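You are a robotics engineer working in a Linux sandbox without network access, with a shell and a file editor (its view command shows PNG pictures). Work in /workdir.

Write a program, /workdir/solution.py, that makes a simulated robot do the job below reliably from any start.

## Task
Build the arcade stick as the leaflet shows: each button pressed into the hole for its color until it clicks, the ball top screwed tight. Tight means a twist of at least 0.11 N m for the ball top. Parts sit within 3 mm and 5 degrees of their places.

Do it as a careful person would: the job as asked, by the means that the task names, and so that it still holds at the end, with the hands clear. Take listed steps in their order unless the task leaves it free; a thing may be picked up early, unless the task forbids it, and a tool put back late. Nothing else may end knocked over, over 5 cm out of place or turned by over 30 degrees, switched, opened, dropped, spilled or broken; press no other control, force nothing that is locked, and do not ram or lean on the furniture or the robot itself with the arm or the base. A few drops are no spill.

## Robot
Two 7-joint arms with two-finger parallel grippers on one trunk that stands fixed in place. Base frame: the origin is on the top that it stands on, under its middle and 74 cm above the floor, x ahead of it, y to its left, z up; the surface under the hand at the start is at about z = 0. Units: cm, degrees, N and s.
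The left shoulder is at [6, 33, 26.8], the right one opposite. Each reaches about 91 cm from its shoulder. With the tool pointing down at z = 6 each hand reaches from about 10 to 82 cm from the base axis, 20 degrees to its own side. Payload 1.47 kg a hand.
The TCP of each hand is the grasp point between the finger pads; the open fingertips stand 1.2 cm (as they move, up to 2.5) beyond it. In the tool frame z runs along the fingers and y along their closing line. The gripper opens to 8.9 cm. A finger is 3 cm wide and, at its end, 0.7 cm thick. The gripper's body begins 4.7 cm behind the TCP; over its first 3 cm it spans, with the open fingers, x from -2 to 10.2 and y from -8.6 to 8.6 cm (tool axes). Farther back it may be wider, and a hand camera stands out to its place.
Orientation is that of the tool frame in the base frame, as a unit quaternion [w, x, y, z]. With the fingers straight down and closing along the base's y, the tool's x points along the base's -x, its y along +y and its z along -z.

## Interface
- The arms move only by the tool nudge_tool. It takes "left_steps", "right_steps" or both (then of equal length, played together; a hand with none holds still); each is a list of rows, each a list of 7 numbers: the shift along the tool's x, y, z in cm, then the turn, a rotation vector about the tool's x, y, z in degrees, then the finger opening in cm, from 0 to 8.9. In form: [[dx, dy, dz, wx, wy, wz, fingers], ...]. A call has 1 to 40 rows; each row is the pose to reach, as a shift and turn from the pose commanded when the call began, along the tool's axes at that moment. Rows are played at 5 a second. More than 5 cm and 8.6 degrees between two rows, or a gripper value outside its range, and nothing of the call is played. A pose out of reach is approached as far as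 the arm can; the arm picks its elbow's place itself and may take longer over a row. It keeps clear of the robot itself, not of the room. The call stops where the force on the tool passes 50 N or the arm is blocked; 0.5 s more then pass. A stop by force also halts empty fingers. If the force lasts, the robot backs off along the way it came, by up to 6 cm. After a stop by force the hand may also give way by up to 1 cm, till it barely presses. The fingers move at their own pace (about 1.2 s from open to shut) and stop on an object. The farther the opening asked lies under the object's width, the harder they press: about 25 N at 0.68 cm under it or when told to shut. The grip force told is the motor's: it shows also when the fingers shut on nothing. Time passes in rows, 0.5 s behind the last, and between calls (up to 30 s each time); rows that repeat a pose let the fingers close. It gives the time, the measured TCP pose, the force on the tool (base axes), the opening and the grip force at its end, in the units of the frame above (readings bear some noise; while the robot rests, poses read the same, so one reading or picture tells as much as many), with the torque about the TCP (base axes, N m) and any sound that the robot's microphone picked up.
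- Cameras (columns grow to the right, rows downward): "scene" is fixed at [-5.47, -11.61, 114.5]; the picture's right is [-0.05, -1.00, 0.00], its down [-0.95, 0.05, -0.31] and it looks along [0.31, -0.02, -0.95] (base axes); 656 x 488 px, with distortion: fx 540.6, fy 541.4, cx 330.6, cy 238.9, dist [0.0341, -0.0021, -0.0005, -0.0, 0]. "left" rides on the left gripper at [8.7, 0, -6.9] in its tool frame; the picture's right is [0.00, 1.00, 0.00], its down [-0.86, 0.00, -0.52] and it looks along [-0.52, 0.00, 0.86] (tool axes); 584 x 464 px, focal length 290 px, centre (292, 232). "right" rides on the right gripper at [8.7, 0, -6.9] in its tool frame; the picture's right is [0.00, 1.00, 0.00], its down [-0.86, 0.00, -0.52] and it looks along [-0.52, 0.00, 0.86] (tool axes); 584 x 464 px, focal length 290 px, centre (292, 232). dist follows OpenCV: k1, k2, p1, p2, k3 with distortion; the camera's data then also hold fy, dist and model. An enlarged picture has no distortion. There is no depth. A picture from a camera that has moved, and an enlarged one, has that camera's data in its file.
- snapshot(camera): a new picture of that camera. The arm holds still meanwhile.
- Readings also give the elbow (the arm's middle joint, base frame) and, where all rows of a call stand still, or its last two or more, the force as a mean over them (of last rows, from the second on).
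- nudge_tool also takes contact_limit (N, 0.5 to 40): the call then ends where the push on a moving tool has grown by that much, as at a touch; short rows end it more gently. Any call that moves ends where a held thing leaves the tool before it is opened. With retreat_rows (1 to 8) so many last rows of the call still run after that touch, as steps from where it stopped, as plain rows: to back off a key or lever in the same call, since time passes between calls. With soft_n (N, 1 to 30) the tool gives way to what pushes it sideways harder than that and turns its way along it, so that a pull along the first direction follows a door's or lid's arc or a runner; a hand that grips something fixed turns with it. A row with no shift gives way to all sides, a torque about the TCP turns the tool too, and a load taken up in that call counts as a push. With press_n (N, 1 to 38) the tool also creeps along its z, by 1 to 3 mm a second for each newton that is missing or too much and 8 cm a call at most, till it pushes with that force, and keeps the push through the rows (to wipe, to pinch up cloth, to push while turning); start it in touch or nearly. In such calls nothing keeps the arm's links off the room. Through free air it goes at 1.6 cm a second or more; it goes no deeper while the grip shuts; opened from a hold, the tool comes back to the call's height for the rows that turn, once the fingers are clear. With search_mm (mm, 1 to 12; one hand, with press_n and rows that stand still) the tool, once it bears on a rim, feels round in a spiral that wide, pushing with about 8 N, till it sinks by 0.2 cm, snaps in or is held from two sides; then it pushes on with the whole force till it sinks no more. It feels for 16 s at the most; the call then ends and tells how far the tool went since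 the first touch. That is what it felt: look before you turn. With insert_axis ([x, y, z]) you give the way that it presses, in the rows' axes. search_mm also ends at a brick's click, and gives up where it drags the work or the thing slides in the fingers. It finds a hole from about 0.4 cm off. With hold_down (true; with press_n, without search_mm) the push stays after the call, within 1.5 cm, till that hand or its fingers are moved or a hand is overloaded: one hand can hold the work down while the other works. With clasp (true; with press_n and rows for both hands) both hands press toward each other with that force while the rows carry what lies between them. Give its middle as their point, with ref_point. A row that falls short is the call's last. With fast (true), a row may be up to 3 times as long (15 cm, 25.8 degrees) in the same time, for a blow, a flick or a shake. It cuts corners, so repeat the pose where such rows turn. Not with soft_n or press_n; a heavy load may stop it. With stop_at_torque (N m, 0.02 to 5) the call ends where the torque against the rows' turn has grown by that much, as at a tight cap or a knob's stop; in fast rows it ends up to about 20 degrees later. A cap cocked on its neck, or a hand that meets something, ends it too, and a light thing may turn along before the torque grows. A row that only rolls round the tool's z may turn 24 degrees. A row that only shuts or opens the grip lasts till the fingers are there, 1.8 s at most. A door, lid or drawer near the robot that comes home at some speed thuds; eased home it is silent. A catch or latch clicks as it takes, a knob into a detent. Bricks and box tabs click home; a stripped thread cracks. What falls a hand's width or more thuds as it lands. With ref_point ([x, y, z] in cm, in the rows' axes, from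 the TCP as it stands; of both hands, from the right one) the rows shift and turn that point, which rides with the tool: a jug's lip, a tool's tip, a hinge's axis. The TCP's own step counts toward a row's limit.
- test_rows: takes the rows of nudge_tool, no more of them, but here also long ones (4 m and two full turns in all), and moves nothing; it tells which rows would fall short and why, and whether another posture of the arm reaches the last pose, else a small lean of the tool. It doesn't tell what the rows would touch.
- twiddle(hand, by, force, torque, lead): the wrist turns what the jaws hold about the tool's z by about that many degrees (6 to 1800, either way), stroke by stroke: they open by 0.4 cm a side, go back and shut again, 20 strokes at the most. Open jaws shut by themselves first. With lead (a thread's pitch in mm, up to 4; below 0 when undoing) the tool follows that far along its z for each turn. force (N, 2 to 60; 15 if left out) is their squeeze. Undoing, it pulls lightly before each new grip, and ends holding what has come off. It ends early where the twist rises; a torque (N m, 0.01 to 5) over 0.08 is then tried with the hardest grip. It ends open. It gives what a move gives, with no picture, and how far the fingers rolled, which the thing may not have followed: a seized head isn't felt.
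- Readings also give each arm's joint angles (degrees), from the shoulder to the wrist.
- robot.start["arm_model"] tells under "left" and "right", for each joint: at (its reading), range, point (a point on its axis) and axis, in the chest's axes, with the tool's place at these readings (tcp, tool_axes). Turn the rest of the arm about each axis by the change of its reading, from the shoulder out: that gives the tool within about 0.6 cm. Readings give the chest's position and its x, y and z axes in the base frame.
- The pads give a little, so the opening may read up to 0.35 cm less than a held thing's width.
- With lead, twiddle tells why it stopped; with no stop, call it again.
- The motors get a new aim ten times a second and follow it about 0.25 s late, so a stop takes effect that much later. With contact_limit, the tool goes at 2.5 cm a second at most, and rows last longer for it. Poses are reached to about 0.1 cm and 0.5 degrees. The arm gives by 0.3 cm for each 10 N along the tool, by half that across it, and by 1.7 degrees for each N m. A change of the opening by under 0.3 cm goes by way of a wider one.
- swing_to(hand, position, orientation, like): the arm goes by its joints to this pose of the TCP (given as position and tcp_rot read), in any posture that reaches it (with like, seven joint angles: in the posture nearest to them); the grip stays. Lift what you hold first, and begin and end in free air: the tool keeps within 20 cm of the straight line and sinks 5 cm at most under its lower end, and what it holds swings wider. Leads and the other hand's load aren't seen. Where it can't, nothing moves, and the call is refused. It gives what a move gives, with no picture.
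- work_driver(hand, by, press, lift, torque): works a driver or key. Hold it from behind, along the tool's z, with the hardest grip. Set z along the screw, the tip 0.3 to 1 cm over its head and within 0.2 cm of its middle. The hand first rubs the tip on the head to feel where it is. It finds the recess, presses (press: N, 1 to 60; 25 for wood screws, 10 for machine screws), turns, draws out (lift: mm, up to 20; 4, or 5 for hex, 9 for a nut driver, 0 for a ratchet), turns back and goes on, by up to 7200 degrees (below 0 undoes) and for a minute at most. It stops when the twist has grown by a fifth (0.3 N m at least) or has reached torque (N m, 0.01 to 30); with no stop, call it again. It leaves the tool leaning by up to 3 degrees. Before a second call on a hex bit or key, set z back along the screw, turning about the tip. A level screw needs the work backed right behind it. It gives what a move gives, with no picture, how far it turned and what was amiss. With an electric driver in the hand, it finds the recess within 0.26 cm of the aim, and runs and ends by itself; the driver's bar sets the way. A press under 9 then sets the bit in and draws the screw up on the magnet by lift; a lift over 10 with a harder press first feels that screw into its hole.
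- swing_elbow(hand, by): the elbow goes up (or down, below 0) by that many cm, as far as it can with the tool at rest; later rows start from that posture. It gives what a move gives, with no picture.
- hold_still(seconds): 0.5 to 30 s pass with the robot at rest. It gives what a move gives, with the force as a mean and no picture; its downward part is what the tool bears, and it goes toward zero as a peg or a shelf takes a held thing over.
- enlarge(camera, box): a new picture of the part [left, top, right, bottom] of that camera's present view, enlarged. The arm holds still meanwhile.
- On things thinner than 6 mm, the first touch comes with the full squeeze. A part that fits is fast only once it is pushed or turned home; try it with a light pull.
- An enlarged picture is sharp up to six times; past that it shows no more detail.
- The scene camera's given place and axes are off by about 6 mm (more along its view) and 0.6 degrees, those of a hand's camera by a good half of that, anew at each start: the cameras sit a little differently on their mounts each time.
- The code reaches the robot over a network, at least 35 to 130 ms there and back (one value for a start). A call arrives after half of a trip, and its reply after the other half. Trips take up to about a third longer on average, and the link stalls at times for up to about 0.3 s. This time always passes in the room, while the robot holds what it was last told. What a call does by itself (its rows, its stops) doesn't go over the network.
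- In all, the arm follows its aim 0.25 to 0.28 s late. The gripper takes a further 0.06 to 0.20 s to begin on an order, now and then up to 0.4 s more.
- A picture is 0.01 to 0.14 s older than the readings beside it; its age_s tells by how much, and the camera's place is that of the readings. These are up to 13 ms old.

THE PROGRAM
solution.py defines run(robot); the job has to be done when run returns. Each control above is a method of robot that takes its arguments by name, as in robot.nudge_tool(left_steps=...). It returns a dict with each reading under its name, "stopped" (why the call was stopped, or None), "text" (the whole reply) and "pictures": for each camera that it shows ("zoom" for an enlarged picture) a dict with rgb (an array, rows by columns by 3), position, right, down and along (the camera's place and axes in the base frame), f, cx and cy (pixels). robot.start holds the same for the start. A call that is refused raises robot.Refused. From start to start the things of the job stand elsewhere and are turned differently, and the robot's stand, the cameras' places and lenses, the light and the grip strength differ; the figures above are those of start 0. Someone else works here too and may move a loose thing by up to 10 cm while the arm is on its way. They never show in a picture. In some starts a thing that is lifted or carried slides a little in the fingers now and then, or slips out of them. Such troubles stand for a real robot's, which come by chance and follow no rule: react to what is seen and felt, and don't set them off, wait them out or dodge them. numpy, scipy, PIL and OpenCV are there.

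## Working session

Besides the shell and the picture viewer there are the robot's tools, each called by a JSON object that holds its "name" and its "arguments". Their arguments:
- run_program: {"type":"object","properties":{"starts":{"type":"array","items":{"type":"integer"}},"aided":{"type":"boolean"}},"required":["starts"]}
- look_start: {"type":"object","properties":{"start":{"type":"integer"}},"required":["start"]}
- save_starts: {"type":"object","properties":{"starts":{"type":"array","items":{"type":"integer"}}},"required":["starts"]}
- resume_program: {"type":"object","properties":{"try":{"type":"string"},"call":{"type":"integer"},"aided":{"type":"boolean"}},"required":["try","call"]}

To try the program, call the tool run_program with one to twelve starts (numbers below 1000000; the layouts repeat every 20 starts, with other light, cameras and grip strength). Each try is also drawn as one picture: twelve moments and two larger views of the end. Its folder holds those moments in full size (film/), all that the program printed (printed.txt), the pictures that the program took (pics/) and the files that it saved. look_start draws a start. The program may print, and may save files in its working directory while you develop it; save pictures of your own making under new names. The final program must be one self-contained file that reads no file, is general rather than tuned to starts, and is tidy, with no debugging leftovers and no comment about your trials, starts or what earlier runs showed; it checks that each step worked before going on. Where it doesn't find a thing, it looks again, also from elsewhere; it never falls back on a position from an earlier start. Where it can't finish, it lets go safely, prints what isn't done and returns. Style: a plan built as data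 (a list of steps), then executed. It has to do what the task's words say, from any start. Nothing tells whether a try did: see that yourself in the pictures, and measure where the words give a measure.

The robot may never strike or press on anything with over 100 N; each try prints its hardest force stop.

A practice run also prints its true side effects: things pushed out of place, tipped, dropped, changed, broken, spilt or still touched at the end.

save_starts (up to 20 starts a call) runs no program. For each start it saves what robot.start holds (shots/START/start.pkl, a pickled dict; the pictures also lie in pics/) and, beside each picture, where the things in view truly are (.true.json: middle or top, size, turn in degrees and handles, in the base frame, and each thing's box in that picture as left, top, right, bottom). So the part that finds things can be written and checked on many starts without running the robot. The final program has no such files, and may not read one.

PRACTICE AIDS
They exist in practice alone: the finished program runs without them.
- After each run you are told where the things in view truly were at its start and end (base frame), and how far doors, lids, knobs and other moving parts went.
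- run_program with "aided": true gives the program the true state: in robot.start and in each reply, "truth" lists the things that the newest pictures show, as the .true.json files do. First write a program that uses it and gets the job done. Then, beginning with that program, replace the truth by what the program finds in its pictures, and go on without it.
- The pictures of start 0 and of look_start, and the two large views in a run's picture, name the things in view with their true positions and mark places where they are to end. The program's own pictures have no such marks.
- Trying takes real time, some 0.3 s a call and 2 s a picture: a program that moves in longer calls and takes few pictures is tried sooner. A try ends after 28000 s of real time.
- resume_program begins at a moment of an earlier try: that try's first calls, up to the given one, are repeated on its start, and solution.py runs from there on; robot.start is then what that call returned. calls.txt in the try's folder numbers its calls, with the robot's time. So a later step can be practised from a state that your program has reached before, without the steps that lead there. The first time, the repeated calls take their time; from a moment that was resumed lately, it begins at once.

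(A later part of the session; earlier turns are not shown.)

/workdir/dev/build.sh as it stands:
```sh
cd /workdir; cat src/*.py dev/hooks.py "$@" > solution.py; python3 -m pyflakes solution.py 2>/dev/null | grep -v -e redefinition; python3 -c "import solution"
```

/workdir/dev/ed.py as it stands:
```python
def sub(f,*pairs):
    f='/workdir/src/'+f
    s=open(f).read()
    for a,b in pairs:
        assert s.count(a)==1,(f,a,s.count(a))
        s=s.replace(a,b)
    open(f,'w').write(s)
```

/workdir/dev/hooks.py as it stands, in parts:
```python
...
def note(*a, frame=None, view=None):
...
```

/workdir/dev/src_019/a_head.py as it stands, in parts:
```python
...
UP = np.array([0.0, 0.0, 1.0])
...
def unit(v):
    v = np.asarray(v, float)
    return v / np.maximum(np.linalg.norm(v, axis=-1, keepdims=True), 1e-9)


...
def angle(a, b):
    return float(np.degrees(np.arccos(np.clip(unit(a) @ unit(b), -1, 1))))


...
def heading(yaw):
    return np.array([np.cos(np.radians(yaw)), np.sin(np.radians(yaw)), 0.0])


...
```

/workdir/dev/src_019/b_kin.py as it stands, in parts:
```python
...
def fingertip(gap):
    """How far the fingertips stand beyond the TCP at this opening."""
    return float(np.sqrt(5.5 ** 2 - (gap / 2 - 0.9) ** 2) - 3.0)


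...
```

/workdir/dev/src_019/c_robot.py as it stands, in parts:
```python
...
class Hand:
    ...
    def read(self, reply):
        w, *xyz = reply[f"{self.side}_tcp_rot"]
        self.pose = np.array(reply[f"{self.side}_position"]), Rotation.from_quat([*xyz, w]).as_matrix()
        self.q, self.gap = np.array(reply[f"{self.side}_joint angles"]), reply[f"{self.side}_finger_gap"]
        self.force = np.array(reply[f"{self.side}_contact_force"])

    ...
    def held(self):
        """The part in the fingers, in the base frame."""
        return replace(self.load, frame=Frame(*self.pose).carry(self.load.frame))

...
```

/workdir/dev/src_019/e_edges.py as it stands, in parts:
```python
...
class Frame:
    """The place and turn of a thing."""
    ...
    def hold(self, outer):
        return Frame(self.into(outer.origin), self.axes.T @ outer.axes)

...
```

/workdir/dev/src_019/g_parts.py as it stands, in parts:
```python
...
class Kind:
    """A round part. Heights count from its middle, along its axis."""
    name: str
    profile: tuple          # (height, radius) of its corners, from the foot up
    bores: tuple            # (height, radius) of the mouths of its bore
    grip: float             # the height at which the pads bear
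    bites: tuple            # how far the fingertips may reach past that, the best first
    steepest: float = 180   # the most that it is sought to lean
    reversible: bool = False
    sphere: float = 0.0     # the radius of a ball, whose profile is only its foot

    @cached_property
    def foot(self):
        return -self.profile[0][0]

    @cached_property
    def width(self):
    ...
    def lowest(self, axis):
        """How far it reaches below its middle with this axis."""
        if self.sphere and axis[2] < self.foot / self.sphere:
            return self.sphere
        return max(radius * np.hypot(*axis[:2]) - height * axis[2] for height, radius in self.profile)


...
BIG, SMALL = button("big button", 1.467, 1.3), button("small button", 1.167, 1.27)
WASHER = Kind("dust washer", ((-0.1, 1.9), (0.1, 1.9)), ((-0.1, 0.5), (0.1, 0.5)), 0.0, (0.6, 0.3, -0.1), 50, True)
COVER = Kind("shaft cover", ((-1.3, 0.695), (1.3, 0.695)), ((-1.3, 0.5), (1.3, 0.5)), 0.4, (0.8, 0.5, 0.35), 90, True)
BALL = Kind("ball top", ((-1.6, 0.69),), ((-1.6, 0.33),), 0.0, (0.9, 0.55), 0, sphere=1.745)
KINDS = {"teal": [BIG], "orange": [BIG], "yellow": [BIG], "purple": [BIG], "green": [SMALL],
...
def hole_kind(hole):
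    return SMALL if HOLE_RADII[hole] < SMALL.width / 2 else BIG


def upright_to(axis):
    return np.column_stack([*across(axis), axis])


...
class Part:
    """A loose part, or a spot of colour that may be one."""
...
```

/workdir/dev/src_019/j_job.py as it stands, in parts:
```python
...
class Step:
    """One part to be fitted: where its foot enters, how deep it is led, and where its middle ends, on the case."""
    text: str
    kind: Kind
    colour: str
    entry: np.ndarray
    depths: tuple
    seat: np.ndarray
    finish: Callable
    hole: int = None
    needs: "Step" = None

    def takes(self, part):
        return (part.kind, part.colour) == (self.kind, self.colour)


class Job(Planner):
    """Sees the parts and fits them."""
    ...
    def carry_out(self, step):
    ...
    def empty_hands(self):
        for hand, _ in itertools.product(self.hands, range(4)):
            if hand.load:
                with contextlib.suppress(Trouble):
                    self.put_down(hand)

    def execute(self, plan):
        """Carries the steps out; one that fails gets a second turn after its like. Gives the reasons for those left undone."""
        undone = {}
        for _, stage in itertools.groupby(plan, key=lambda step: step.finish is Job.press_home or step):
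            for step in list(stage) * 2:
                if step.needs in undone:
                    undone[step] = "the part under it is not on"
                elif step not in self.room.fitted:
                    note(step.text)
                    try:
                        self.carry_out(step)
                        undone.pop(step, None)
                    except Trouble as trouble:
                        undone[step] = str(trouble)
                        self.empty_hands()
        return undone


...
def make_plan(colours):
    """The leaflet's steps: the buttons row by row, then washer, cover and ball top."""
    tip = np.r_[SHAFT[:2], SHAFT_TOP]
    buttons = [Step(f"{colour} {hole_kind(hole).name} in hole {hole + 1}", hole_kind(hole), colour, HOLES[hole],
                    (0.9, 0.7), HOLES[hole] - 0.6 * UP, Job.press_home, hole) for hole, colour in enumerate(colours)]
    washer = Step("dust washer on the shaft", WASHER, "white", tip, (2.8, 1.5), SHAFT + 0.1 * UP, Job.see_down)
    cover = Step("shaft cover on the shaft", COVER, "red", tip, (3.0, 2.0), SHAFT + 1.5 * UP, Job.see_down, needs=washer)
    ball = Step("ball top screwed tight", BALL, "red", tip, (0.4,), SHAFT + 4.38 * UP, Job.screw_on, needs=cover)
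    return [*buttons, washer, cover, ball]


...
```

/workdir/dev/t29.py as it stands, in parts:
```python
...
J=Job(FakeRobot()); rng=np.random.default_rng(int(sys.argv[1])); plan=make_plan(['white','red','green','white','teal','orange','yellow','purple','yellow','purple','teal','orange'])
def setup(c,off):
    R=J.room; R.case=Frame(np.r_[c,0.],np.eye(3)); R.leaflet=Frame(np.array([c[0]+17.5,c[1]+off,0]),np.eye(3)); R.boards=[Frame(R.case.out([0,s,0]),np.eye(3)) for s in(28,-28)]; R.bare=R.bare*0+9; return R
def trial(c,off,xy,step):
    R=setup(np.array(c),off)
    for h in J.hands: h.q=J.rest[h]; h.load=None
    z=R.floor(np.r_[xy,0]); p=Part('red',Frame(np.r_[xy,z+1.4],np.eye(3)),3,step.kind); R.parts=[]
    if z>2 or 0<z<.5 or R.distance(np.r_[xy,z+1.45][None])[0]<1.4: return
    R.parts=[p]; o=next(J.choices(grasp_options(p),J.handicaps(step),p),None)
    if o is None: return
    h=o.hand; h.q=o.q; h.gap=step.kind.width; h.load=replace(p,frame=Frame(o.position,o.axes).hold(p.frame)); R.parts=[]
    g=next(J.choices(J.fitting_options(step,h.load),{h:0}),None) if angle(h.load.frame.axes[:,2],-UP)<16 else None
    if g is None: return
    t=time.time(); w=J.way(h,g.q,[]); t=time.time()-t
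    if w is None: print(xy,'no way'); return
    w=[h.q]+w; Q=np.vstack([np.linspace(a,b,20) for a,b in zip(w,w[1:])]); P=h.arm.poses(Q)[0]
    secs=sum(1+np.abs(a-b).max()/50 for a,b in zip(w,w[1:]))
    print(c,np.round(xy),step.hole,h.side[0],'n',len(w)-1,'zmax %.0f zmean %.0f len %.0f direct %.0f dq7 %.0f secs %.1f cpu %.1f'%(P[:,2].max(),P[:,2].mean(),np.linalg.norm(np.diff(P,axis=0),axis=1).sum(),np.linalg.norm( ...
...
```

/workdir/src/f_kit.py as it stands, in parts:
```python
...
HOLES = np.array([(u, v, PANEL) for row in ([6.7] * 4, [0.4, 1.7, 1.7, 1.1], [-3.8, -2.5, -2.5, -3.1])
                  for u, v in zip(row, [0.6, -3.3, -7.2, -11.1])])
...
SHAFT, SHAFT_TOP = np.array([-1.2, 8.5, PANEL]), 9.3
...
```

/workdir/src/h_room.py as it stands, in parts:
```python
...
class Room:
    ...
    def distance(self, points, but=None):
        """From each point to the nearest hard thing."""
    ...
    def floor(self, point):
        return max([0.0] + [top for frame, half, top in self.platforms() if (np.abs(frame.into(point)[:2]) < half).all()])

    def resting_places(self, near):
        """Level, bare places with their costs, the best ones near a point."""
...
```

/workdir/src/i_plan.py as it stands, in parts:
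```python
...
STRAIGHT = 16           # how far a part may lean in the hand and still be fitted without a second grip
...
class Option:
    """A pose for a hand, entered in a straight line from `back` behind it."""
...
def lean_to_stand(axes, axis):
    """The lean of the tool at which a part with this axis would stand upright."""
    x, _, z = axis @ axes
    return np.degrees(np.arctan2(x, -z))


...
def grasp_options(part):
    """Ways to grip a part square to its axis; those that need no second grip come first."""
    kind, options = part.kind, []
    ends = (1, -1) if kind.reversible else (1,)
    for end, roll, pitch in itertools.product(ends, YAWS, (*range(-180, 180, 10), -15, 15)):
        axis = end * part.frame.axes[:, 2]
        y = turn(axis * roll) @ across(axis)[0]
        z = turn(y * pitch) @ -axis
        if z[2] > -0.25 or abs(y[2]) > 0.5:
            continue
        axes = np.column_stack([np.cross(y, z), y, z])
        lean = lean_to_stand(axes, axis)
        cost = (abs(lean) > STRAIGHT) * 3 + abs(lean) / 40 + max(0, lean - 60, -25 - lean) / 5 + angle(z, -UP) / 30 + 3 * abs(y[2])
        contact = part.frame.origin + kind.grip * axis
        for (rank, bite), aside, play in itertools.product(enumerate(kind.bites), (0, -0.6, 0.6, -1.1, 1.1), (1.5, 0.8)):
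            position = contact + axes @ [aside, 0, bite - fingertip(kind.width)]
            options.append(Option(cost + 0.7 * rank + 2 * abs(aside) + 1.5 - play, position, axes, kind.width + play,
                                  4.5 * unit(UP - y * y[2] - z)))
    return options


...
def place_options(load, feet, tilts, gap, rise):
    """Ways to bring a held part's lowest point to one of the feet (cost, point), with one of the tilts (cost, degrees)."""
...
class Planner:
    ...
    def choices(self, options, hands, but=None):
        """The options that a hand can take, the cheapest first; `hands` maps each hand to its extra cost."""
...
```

```bash
cd /workdir && python - <<'E'
exec(open('dev/ed.py').read())
sub('j_job.py',('''    """One part to be fitted: where its foot enters, how deep it is led, and where its middle ends, on the case."""
    text: str
''','''    """One part to be fitted: where its foot enters, how deep it is led, and where its middle ends, on the case."""
    number: int             # of its picture in the leaflet
    text: str
'''),
('''        """Carries the steps out; one that fails gets a second turn after its like. Gives the reasons for those left undone."""
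        undone = {}
        for _, stage in itertools.groupby(plan, key=lambda step: step.finish is Job.press_home or step):
            for step in list(stage) * 2:
                if step.needs in undone:
                    undone[step] = "the part under it is not on"
                elif step not in self.room.fitted:
                    note(step.text)
                    try:
                        self.carry_out(step)
                        undone.pop(step, None)
                    except Trouble as trouble:
                        undone[step] = str(trouble)
                        self.empty_hands()
        return undone
''','''        """Carries the steps out and gives the reasons for those left undone. One that fails gets a second turn
        before the leaflet's next picture, and a last one at the end."""
        undone = {}
        turns = [step for _, steps in itertools.groupby(plan, lambda step: step.number) for step in list(steps) * 2]
        for step in turns + plan:
            if step.needs in undone:
                undone[step] = "the part under it is not on"
            elif step not in self.room.fitted:
                note(step.text)
                try:
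                    self.carry_out(step)
                    undone.pop(step, None)
                except Trouble as trouble:
                    undone[step] = str(trouble)
                    self.empty_hands()
        return undone
'''),
('''    buttons = [Step(f"{colour} {hole_kind(hole).name} in hole {hole + 1}", hole_kind(hole), colour, HOLES[hole],
                    (0.9, 0.7), HOLES[hole] - 0.6 * UP, Job.press_home, hole) for hole, colour in enumerate(colours)]
    washer = Step("dust washer on the shaft", WASHER, "white", tip, (2.8, 1.5), SHAFT + 0.1 * UP, Job.see_down)
    cover = Step("shaft cover on the shaft", COVER, "red", tip, (3.0, 2.0), SHAFT + 1.5 * UP, Job.see_down, needs=washer)
    ball = Step("ball top screwed tight", BALL, "red", tip, (0.4,), SHAFT + 4.38 * UP, Job.screw_on, needs=cover)
''','''    buttons = [Step(2 + hole // 4, f"{colour} {hole_kind(hole).name} in hole {hole + 1}", hole_kind(hole), colour,
                    HOLES[hole], (0.9, 0.7), HOLES[hole] - 0.6 * UP, Job.press_home, hole)
               for hole, colour in enumerate(colours)]
    washer = Step(5, "dust washer on the shaft", WASHER, "white", tip, (2.8, 1.5), SHAFT + 0.1 * UP, Job.see_down)
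    cover = Step(6, "shaft cover on the shaft", COVER, "red", tip, (3.0, 2.0), SHAFT + 1.5 * UP, Job.see_down, needs=washer)
    ball = Step(7, "ball top screwed tight", BALL, "red", tip, (0.4,), SHAFT + 4.38 * UP, Job.screw_on, needs=cover)
'''))
E
sh dev/build.sh; sed -n '/shaft cover on/,$p' runs/019_start41/log.txt | cut -c1-190 | head -60
```

```text
764/556 shaft cover on the shaft 
768/560   examine red [38.01 12.35  1.4 ] shaft cover red 0.82 tilt 90 ERR [-0.1   0.07 -0.03] shaft cover T90 #63
776/567   again [ 0.07 -0.02  0.03] 0.96 tilt 91 ERR [-0.03  0.05 -0.  ] shaft cover T90 #64
780/569   pick left 10.6 lean -30 [ 0.01  0.08 -0.06] [ 23.9  24.    1.4 120.7  12.6  63.6  15.8] 
782/570   grip 1.42 [ 0.01  0.07 -0.04] 
792/578   load [-0.08  0.03  0.02] 59.8 0.86 0.86 1.42 tilt 45 ERR [-0.09  0.07  0.01] shaft cover T45 #65
798/580   down [ 32.4 -38.4   0.9] 45 lean 15 [-0.15 -0.03 -0.04] [-0.4 -0.1 -0.4] left [68.5 59.6  1.4 61.4  0.6 44.3 -6. ] 
818/591   examine red [ 32.41 -39.11   2.29] shaft cover red 0.91 tilt 88 ERR [ 0.06  0.02 -0.08] shaft cover T90 #66
827/597   again [-0.02 -0.02  0.05] 0.92 tilt 89 ERR [ 0.04 -0.01 -0.03] shaft cover T90 #67
830/599   pick right 10.8 lean -28 [-0.17  0.18  0.07] [-24.4   0.9  -1.6 152.3  26.2  50.1  25.4] 
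832/600   grip 1.4 [-0.17  0.18  0.07] 
839/606   load [ 0.05 -0.03  0.02] 61.6 0.92 0.9 1.4 tilt 47 ERR [ 0.05 -0.    0.03] shaft cover T47 #68
844/608   down [ 32.4 -38.4   0.9] 45 lean 17 [ 0.01  0.1  -0.01] [ 0.   1.2 -0.3] right [-12.  -20.    5.4 176.5 -41.   17.4  92. ] 
851/615   examine red [ 32.57 -38.82   2.3 ] shaft cover red 0.96 tilt 92 ERR [ 0.11  0.02 -0.02] shaft cover T90 #69
857/621   again [ 0.02 -0.01  0.01] 0.93 tilt 91 ERR [ 0.13  0.01 -0.01] shaft cover T90 #70
861/623   pick right 10.1 lean -28 [ 0.   -0.04 -0.03] [-19.6   3.1  -4.8 149.5  22.3  52.7  21.1] 
863/624   grip 1.4 [ 0.01 -0.05 -0.01] 
870/630   load [ 0.08 -0.1   0.05] 61.3 0.91 0.91 1.4 tilt 46 ERR [ 0.07  0.03 -0.05] shaft cover T46 #71
875/632   down [ 32.4 -38.4   0.9] 45 lean 16 [ 0.06  0.06 -0.02] [-0.5  0.4  0.9] right [-11.6 -20.3   4.4 176.3 -39.5  17.8  89.7] 
883/639   examine red [ 32.65 -38.74   2.3 ] shaft cover red 0.99 tilt 88 ERR [ 0.09 -0.05 -0.01] shaft cover T90 #72
889/645   again [ 0.03 -0.01  0.03] 0.9 tilt 89 ERR [ 0.12 -0.06  0.02] shaft cover T90 #73
893/647   pick right 10.0 lean -28 [-0.03  0.08  0.12] [-19.5   4.4  -3.7 147.5  19.4  54.   18.6] 
894/648   grip 1.42 [-0.06 -0.03  0.13] 
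902/653     refused swing_to it found no way there; nothing moved 
902/654     refused swing_to it found no way there; nothing moved 
912/661     refused swing_to it found no way there; nothing moved 
912/662     refused swing_to it found no way there; nothing moved 
916/665     refused swing_to it found no way there; nothing moved 
917/667     refused swing_to it found no way there; nothing moved 
918/669     refused swing_to it found no way there; nothing moved 
920/671     refused swing_to it found no way there; nothing moved 
923/674     refused swing_to it found no way there; nothing moved 
923/675     refused swing_to it found no way there; nothing moved 
930/681   load [-0.02  0.07  0.63] 37.2 0.65 0.87 1.36 tilt 11 ERR [ 0.19  0.43 -0.42] shaft cover T11 #74
935/683   down [27.6 19.2  0.9] 12 lean 48 [ 0.01  0.01 -0.39] [ 0.9 -0.2  0.7] right [ 58.5  34.    3.  141.9 -13.4 -43.7  -0.9] 
945/691   examine red [27.46 18.65  2.17] shaft cover red 0.91 tilt 1 ERR [ 0.17 -0.06  0.07] shaft cover T0 #75
950/697   again [-0.03  0.04 -0.06] 0.91 tilt 0 ERR [ 0.13 -0.02  0.01] shaft cover T0 #76
954/699   pick right 0.7 lean 0 [-0.   -0.16  0.02] [ 66.6  30.3   0.7 108.1  -0.1  41.5  97.2] 
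956/700   grip 1.32 [-0.01 -0.17  0.  ] 
961/705   case [ 0.07 -0.06  0.03] 0.72 
961/706   load [-0.02 -0.06 -0.01] 0.2 0.79 0.83 1.32 tilt 0 ERR [ 0.06 -0.05 -0.02] shaft cover T0 #77
962/708   case [ 0.07 -0.07  0.02] 0.72 
962/709   load [-0.06 -0.04  0.04] 0.1 0.7 0.74 1.32 tilt 0 ERR [ 0.03  0.02 -0.08] shaft cover T1 #78
970/711   lead 3.0 2.91 False [-0.11  0.05 -2.91] [ 54.9 -14.8  -1.  156.2  -0.9  38.5 114.4] 
978/717   case [ 0.07 -0.07  0.04] 0.75 
978/718   seat [ 0.04 -0.   -0.01] 0.82 tilt 0 ERR [ 0.14 -0.06  0.03] shaft cover T0 #79
978/718 ball top screwed tight 
981/722   examine red [12.44  1.46  1.4 ] ball top red 1.0 tilt 0 ERR [ 0.07 -0.03 -0.12] ball top T0 #80
985/726   bore 62 0 0.97 [-0.8   0.6   0.04] 0.05 tilt 62 ERR [ 0.06 -0.08 -0.09] ball top T0 #81
989/730   bore 74 75 0.92 [-0.98 -0.09 -0.16] 0.07 tilt 74 ERR [ 0.11 -0.1  -0.12] ball top T0 #82
993/734   bore 22 166 1.0 [-0.71  0.22 -0.67] 0.05 tilt 22 ERR [ 0.1  -0.03 -0.17] ball top T0 #83
1012/743   bore 62 -74 1.0 [ 0.21  0.55 -0.81] 0.03 tilt 62 ERR [-0.06  0.07 -0.13] ball top T0 #84
1017/747   bore 10 -115 1.0 [-0.74  0.64 -0.21] 0.0 tilt 10 ERR [-0.01  0.1  -0.25] ball top T0 #85
1027/754   again [-0.09  0.06 -0.02] 1.0 tilt 0 ERR [-0.03  0.03 -0.13] ball top T0 #86
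1031/756   pick left 6.0 lean -15 [-0.06  0.03  0.02] [ 68.4   0.5   4.  154.6  27.3  32.3  48.4] 
1032/757   grip 3.48 [-0.05  0.02  0.04] 
1039/763   case [-0.07  0.02 -0.01] 0.74 
1039/764   load [-0.03  0.08  0.01] -14.9 0.88 0.88 3.48 tilt 0 ERR [-0.1   0.04 -0.04] ball top T0 #87
1040/766   case [-0.07  0.02 -0.01] 0.79 
1040/767   load [-0.04  0.03 -0.  ] -14.9 0.93 0.9 3.48 tilt 0 ERR [-0.02  0.06 -0.04] ball top T0 #88
```

```bash
cd /workdir && cat > dev/t30.py <<'E'
exec(open('dev/t29.py').read().split('def trial')[0])
def trial(c,off,xy,step,axis):
    R=setup(np.array(c),off); kind=step.kind
    for h in J.hands: h.q=J.rest[h]; h.load=None
    z=R.floor(np.r_[xy,0]); p=Part('red',Frame(np.r_[xy,z+kind.lowest(axis)],upright_to(axis)),3,kind); R.parts=[]
    if z>2 or 0<z<.5 or R.distance(np.r_[xy,z+1.45][None])[0]<1.4: return
    R.parts=[p]; t=time.time(); o=next(J.choices(grasp_options(p),{h:0 for h in J.hands},p),None)
    if o is None: print(kind.name,xy,'no grasp'); return
    h=o.hand; h.q=o.q; h.gap=kind.width; held=Frame(o.position,o.axes).hold(p.frame)
    if kind.reversible and held.axes[2,2]>0: held=Frame(held.origin,held.axes*[1,-1,-1])
    h.load=replace(p,frame=held); R.parts=[]
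    topples = 12 if kind in (COVER, BALL) else 22
    tilts = [(tilt / 8 + 20 * (tilt > topples), tilt) for tilt in (0, 6, 12, 22, 45, 70, 95, 130)]
    options = place_options(h.load, R.resting_places(R.case.origin), tilts, kind.width + 0.9, 3.0)
    g=next(J.choices(options,{h:0}),None)
    print(kind.name,np.round(xy),'tilt0 %.0f'%angle(axis,UP),h.side[0],'cost %.1f L %.0f'%(o.cost,lean_to_stand(np.eye(3),held.axes[:,2])),held.origin,g and 'tilt %.0f cost %.1f'%(angle(g.axes@held.axes[:,2],UP),g.cost),'cpu %.0f'%(time.time()-t),flush=True)
for i in range(int(sys.argv[2])):
    c=(float(rng.choice([26.5,31.5])),float(rng.choice([0,-10,-15,-20]))); k=int(rng.choice(eval(sys.argv[3]))); s=-1 if 4<=k<12 else 1
    tilt={13:90,14:rng.uniform(30,180)}.get(k,83); axis=np.cos(np.radians(tilt))*UP+np.sin(np.radians(tilt))*heading(rng.uniform(0,360))
    trial(c,rng.uniform(-6,8),np.array([rng.uniform(10,52),c[1]+s*rng.uniform(12,46)]),plan[k],axis)
E
(python dev/t30.py 2 12 '[13]' > /tmp/a0 & python dev/t30.py 1 12 '[14]' > /tmp/a1; wait); cat /tmp/a0 /tmp/a1; grep -h -E 'examine red.*ball top red' runs/01[4-9]*/log.txt | grep -o 'top T[0-9]*' | sort | uniq -c;  grep -h -E 'examine' runs/01[4-9]*/log.txt | grep -v None | grep -o -E '(button|cover|washer) T[0-9]*' | sort | uniq -c
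```

```text
shaft cover [35. 27.] tilt0 90 l cost 10.8 L 50 [0.79 0.   2.25] tilt 22 cost 25.4 cpu 2
shaft cover [51. 25.] tilt0 90 l cost 11.8 L 60 [ 0.75 -0.    2.2 ] tilt 45 cost 27.4 cpu 2
shaft cover [47. 28.] tilt0 90 l cost 10.8 L 60 [ 0.75 -0.    2.2 ] tilt 45 cost 27.2 cpu 2
shaft cover [15.  6.] tilt0 90 l cost 13.8 L 80 [-0.39  0.    2.22] tilt 0 cost 6.4 cpu 3
shaft cover [37. 26.] tilt0 90 l cost 10.8 L 60 [0.75 0.   2.2 ] tilt 45 cost 27.0 cpu 2
shaft cover [47. 18.] tilt0 90 l cost 11.3 L 60 [0.75 0.   2.2 ] tilt 45 cost 27.3 cpu 3
shaft cover [32. -1.] tilt0 90 l cost 11.2 L 60 [ 0.75 -0.    2.2 ] tilt 45 cost 27.2 cpu 2
shaft cover [48. 40.] tilt0 90 l cost 10.7 L 60 [ 0.75 -0.    2.2 ] tilt 45 cost 27.2 cpu 2
shaft cover [27.  9.] tilt0 90 l cost 15.6 L 80 [0.21 0.   2.22] tilt 45 cost 28.3 cpu 2
shaft cover [10.84 40.32] no grasp
shaft cover [31. 44.] tilt0 90 l cost 10.7 L 60 [ 0.75 -0.    2.2 ] tilt 45 cost 27.1 cpu 2
ball top [23. 11.] tilt0 173 l cost 25.9 L 140 [ 0.   -0.    1.53] tilt 70 cost 34.6 cpu 1
ball top [42. 10.] tilt0 91 l cost 7.8 L 60 [0.   0.   1.53] tilt 6 cost 4.9 cpu 1
ball top [16. 16.] tilt0 148 r cost 23.0 L 110 [1.1  0.   1.53] tilt 95 cost 34.2 cpu 2
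ball top [30. 45.] tilt0 69 r cost 5.4 L -15 [-0.    0.    1.53] tilt 0 cost 2.0 cpu 1
ball top [17. 25.] tilt0 139 l cost 24.9 L 100 [1.1  0.   1.88] tilt 70 cost 31.6 cpu 2
ball top [36. 28.] tilt0 47 l cost 3.6 L 15 [-0.   -0.    1.53] tilt 0 cost 1.8 cpu 1
ball top [37. 41.] tilt0 109 l cost 12.7 L 70 [0.6  0.   1.88] tilt 45 cost 27.8 cpu 2
ball top [31. 23.] tilt0 69 r cost 5.6 L -15 [ 0.   -0.    1.53] tilt 0 cost 2.0 cpu 1
ball top [45. 12.] tilt0 31 l cost 3.3 L -15 [-0.   -0.    1.53] tilt 0 cost 1.6 cpu 2
     34 top T0
      1 top T55
      1 top T56
    413 button T0
      1 button T180
      3 button T23
      3 button T24
     19 button T83
     34 cover T0
      3 cover T180
     17 cover T90
     42 washer T0
```

```bash
cd /workdir && python - <<'E'
exec(open('dev/ed.py').read())
sub('g_parts.py',('''    steepest: float = 180   # the most that it is sought to lean
''','''    topples: float = 22     # the tilt from which it still drops onto its foot
    steepest: float = 180   # the most that it is sought to lean
'''),
('(0.6, 0.3, -0.1), 50, True)','(0.6, 0.3, -0.1), 22, 50, True)'),
('0.4, (0.8, 0.5, 0.35), 90, True)','0.85, (1.25, 0.8, 0.4), 12, 90, True)'),
('(0.9, 0.55), 0, sphere=1.745)','(0.9, 0.55), 12, 0, sphere=1.745)'))
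sub('j_job.py',('''        topples = 12 if kind in (COVER, BALL) else 22
        tilts = [(tilt / 8 + 20 * (tilt > topples), tilt)''','''        tilts = [(tilt / 8 + 20 * (tilt > kind.topples), tilt)'''))
sub('i_plan.py',('''        contact = part.frame.origin + kind.grip * axis
        for (rank, bite), aside, play in itertools.product(enumerate(kind.bites), (0, -0.6, 0.6, -1.1, 1.1), (1.5, 0.8)):
            position = contact + axes @ [aside, 0, bite - fingertip(kind.width)]
            options.append(Option(cost + 0.7 * rank + 2 * abs(aside) + 1.5 - play, position, axes, kind.width + play,
                                  4.5 * unit(UP - y * y[2] - z)))
''','''        contact, back = part.frame.origin + kind.grip * axis, 4.5 * unit(UP - y * y[2] - z)
        stood = heading(np.clip(lean - np.clip(lean, -kind.topples, kind.topples), -60, 60))
        for (rank, bite), aside in itertools.product(enumerate(kind.bites), (0, -0.6, 0.6, -1.1, 1.1)):
            position = contact + axes @ [aside, 0, bite - fingertip(kind.width)]
            corner = kind.foot + kind.grip - bite * stood[0] + aside * stood[1] - 1.5 * abs(stood[1])
            extra = 0.7 * rank + 2 * abs(aside) + 6 * (abs(lean) > STRAIGHT and corner < 0.25)
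            options += [Option(cost + extra + 1.5 - play, position, axes, kind.width + play, back) for play in (1.5, 0.8)]
'''),
('''    """Ways to grip a part square to its axis; those that need no second grip come first."""
''','''    """Ways to grip a part square to its axis. Those that need no second grip come first, then those with which
    it can be stood up without a corner of the fingers meeting the table."""
'''))
E
sed -i 's/topples = 12 if kind in (COVER, BALL) else 22/topples=kind.topples/' dev/t30.py
(python dev/t30.py 2 14 '[13]' > /tmp/a0 & python dev/t30.py 1 14 '[14,0,5,5,0]' > /tmp/a1; wait); cat /tmp/a0 /tmp/a1
```

```text
shaft cover [35. 27.] tilt0 90 l cost 13.2 L -30 [-0.67 -0.    2.83] tilt 0 cost 2.4 cpu 3
shaft cover [51. 25.] tilt0 90 l cost 12.7 L -30 [-0.67 -0.    2.83] tilt 0 cost 2.2 cpu 3
shaft cover [47. 28.] tilt0 90 l cost 12.6 L -30 [-0.67  0.    2.83] tilt 0 cost 2.3 cpu 3
shaft cover [15.  6.] tilt0 90 l cost 13.9 L 80 [-0.84  0.    2.24] tilt 0 cost 5.5 cpu 2
shaft cover [37. 26.] tilt0 90 l cost 13.4 L 80 [-0.84  0.    2.24] tilt 12 cost 5.7 cpu 3
shaft cover [47. 18.] tilt0 90 l cost 12.7 L -30 [-0.68  0.    2.83] tilt 0 cost 2.2 cpu 2
shaft cover [32. -1.] tilt0 90 l cost 13.8 L 80 [-0.84 -0.    2.24] tilt 6 cost 5.4 cpu 3
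shaft cover [48. 40.] tilt0 90 l cost 13.2 L 80 [-0.84  0.    2.24] tilt 6 cost 5.0 cpu 2
shaft cover [27.  9.] tilt0 90 l cost 16.2 L -90 [-0.85 -0.    2.1 ] tilt 168 cost 7.9 cpu 3
shaft cover [10.84 40.32] no grasp
shaft cover [31. 44.] tilt0 90 l cost 13.2 L 80 [-0.84  0.    2.24] tilt 6 cost 5.0 cpu 2
shaft cover [49. 24.] tilt0 90 l cost 13.0 L -30 [-0.67  0.    2.83] tilt 0 cost 2.2 cpu 2
big button [ 28. -55.] tilt0 83 r cost 8.9 L 60 [-0.66  0.    2.53] tilt 0 cost 3.3 cpu 2
big button [ 33. -33.] tilt0 83 r cost 7.1 L 60 [-0.66  0.    1.93] tilt 0 cost 3.6 cpu 2
ball top [19.  1.] tilt0 98 l cost 10.3 L 60 [-0.6  -0.    1.88] tilt 0 cost 3.3 cpu 1
big button [ 50. -37.] tilt0 83 r cost 9.1 L -30 [0.38 0.   2.2 ] tilt 0 cost 1.8 cpu 2
small button [15. 18.] tilt0 83 l cost 10.4 L 60 [-0.66  0.    2.86] tilt 0 cost 3.3 cpu 2
big button [ 32. -38.] tilt0 83 r cost 7.0 L 60 [-0.66 -0.    1.93] tilt 0 cost 3.6 cpu 2
big button [ 45. -29.] tilt0 83 r cost 7.2 L 60 [-0.66 -0.    1.93] tilt 0 cost 3.3 cpu 2
big button [ 46. -42.] tilt0 83 r cost 7.1 L 60 [-0.66  0.    1.93] tilt 0 cost 3.6 cpu 2
big button [ 40. -50.] tilt0 83 r cost 8.9 L -15 [-0.9  -0.    2.28] tilt 0 cost 1.4 cpu 2
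big button [ 16. -38.] tilt0 83 r cost 7.8 L 50 [-0.58  0.    2.03] tilt 0 cost 3.3 cpu 2
small button [38. 33.] tilt0 83 r cost 8.6 L 60 [-0.66 -0.    1.96] tilt 0 cost 3.7 cpu 2
big button [ 19. -60.] tilt0 83 r cost 9.4 L 60 [-0.06 -0.    2.23] tilt 0 cost 4.0 cpu 2
ball top [23. 26.] tilt0 154 l cost 21.6 L 110 [-0.6  -0.    1.88] tilt 45 cost 29.3 cpu 1
```

```bash
cd /workdir && sh dev/build.sh
```

```text
(no output)
```

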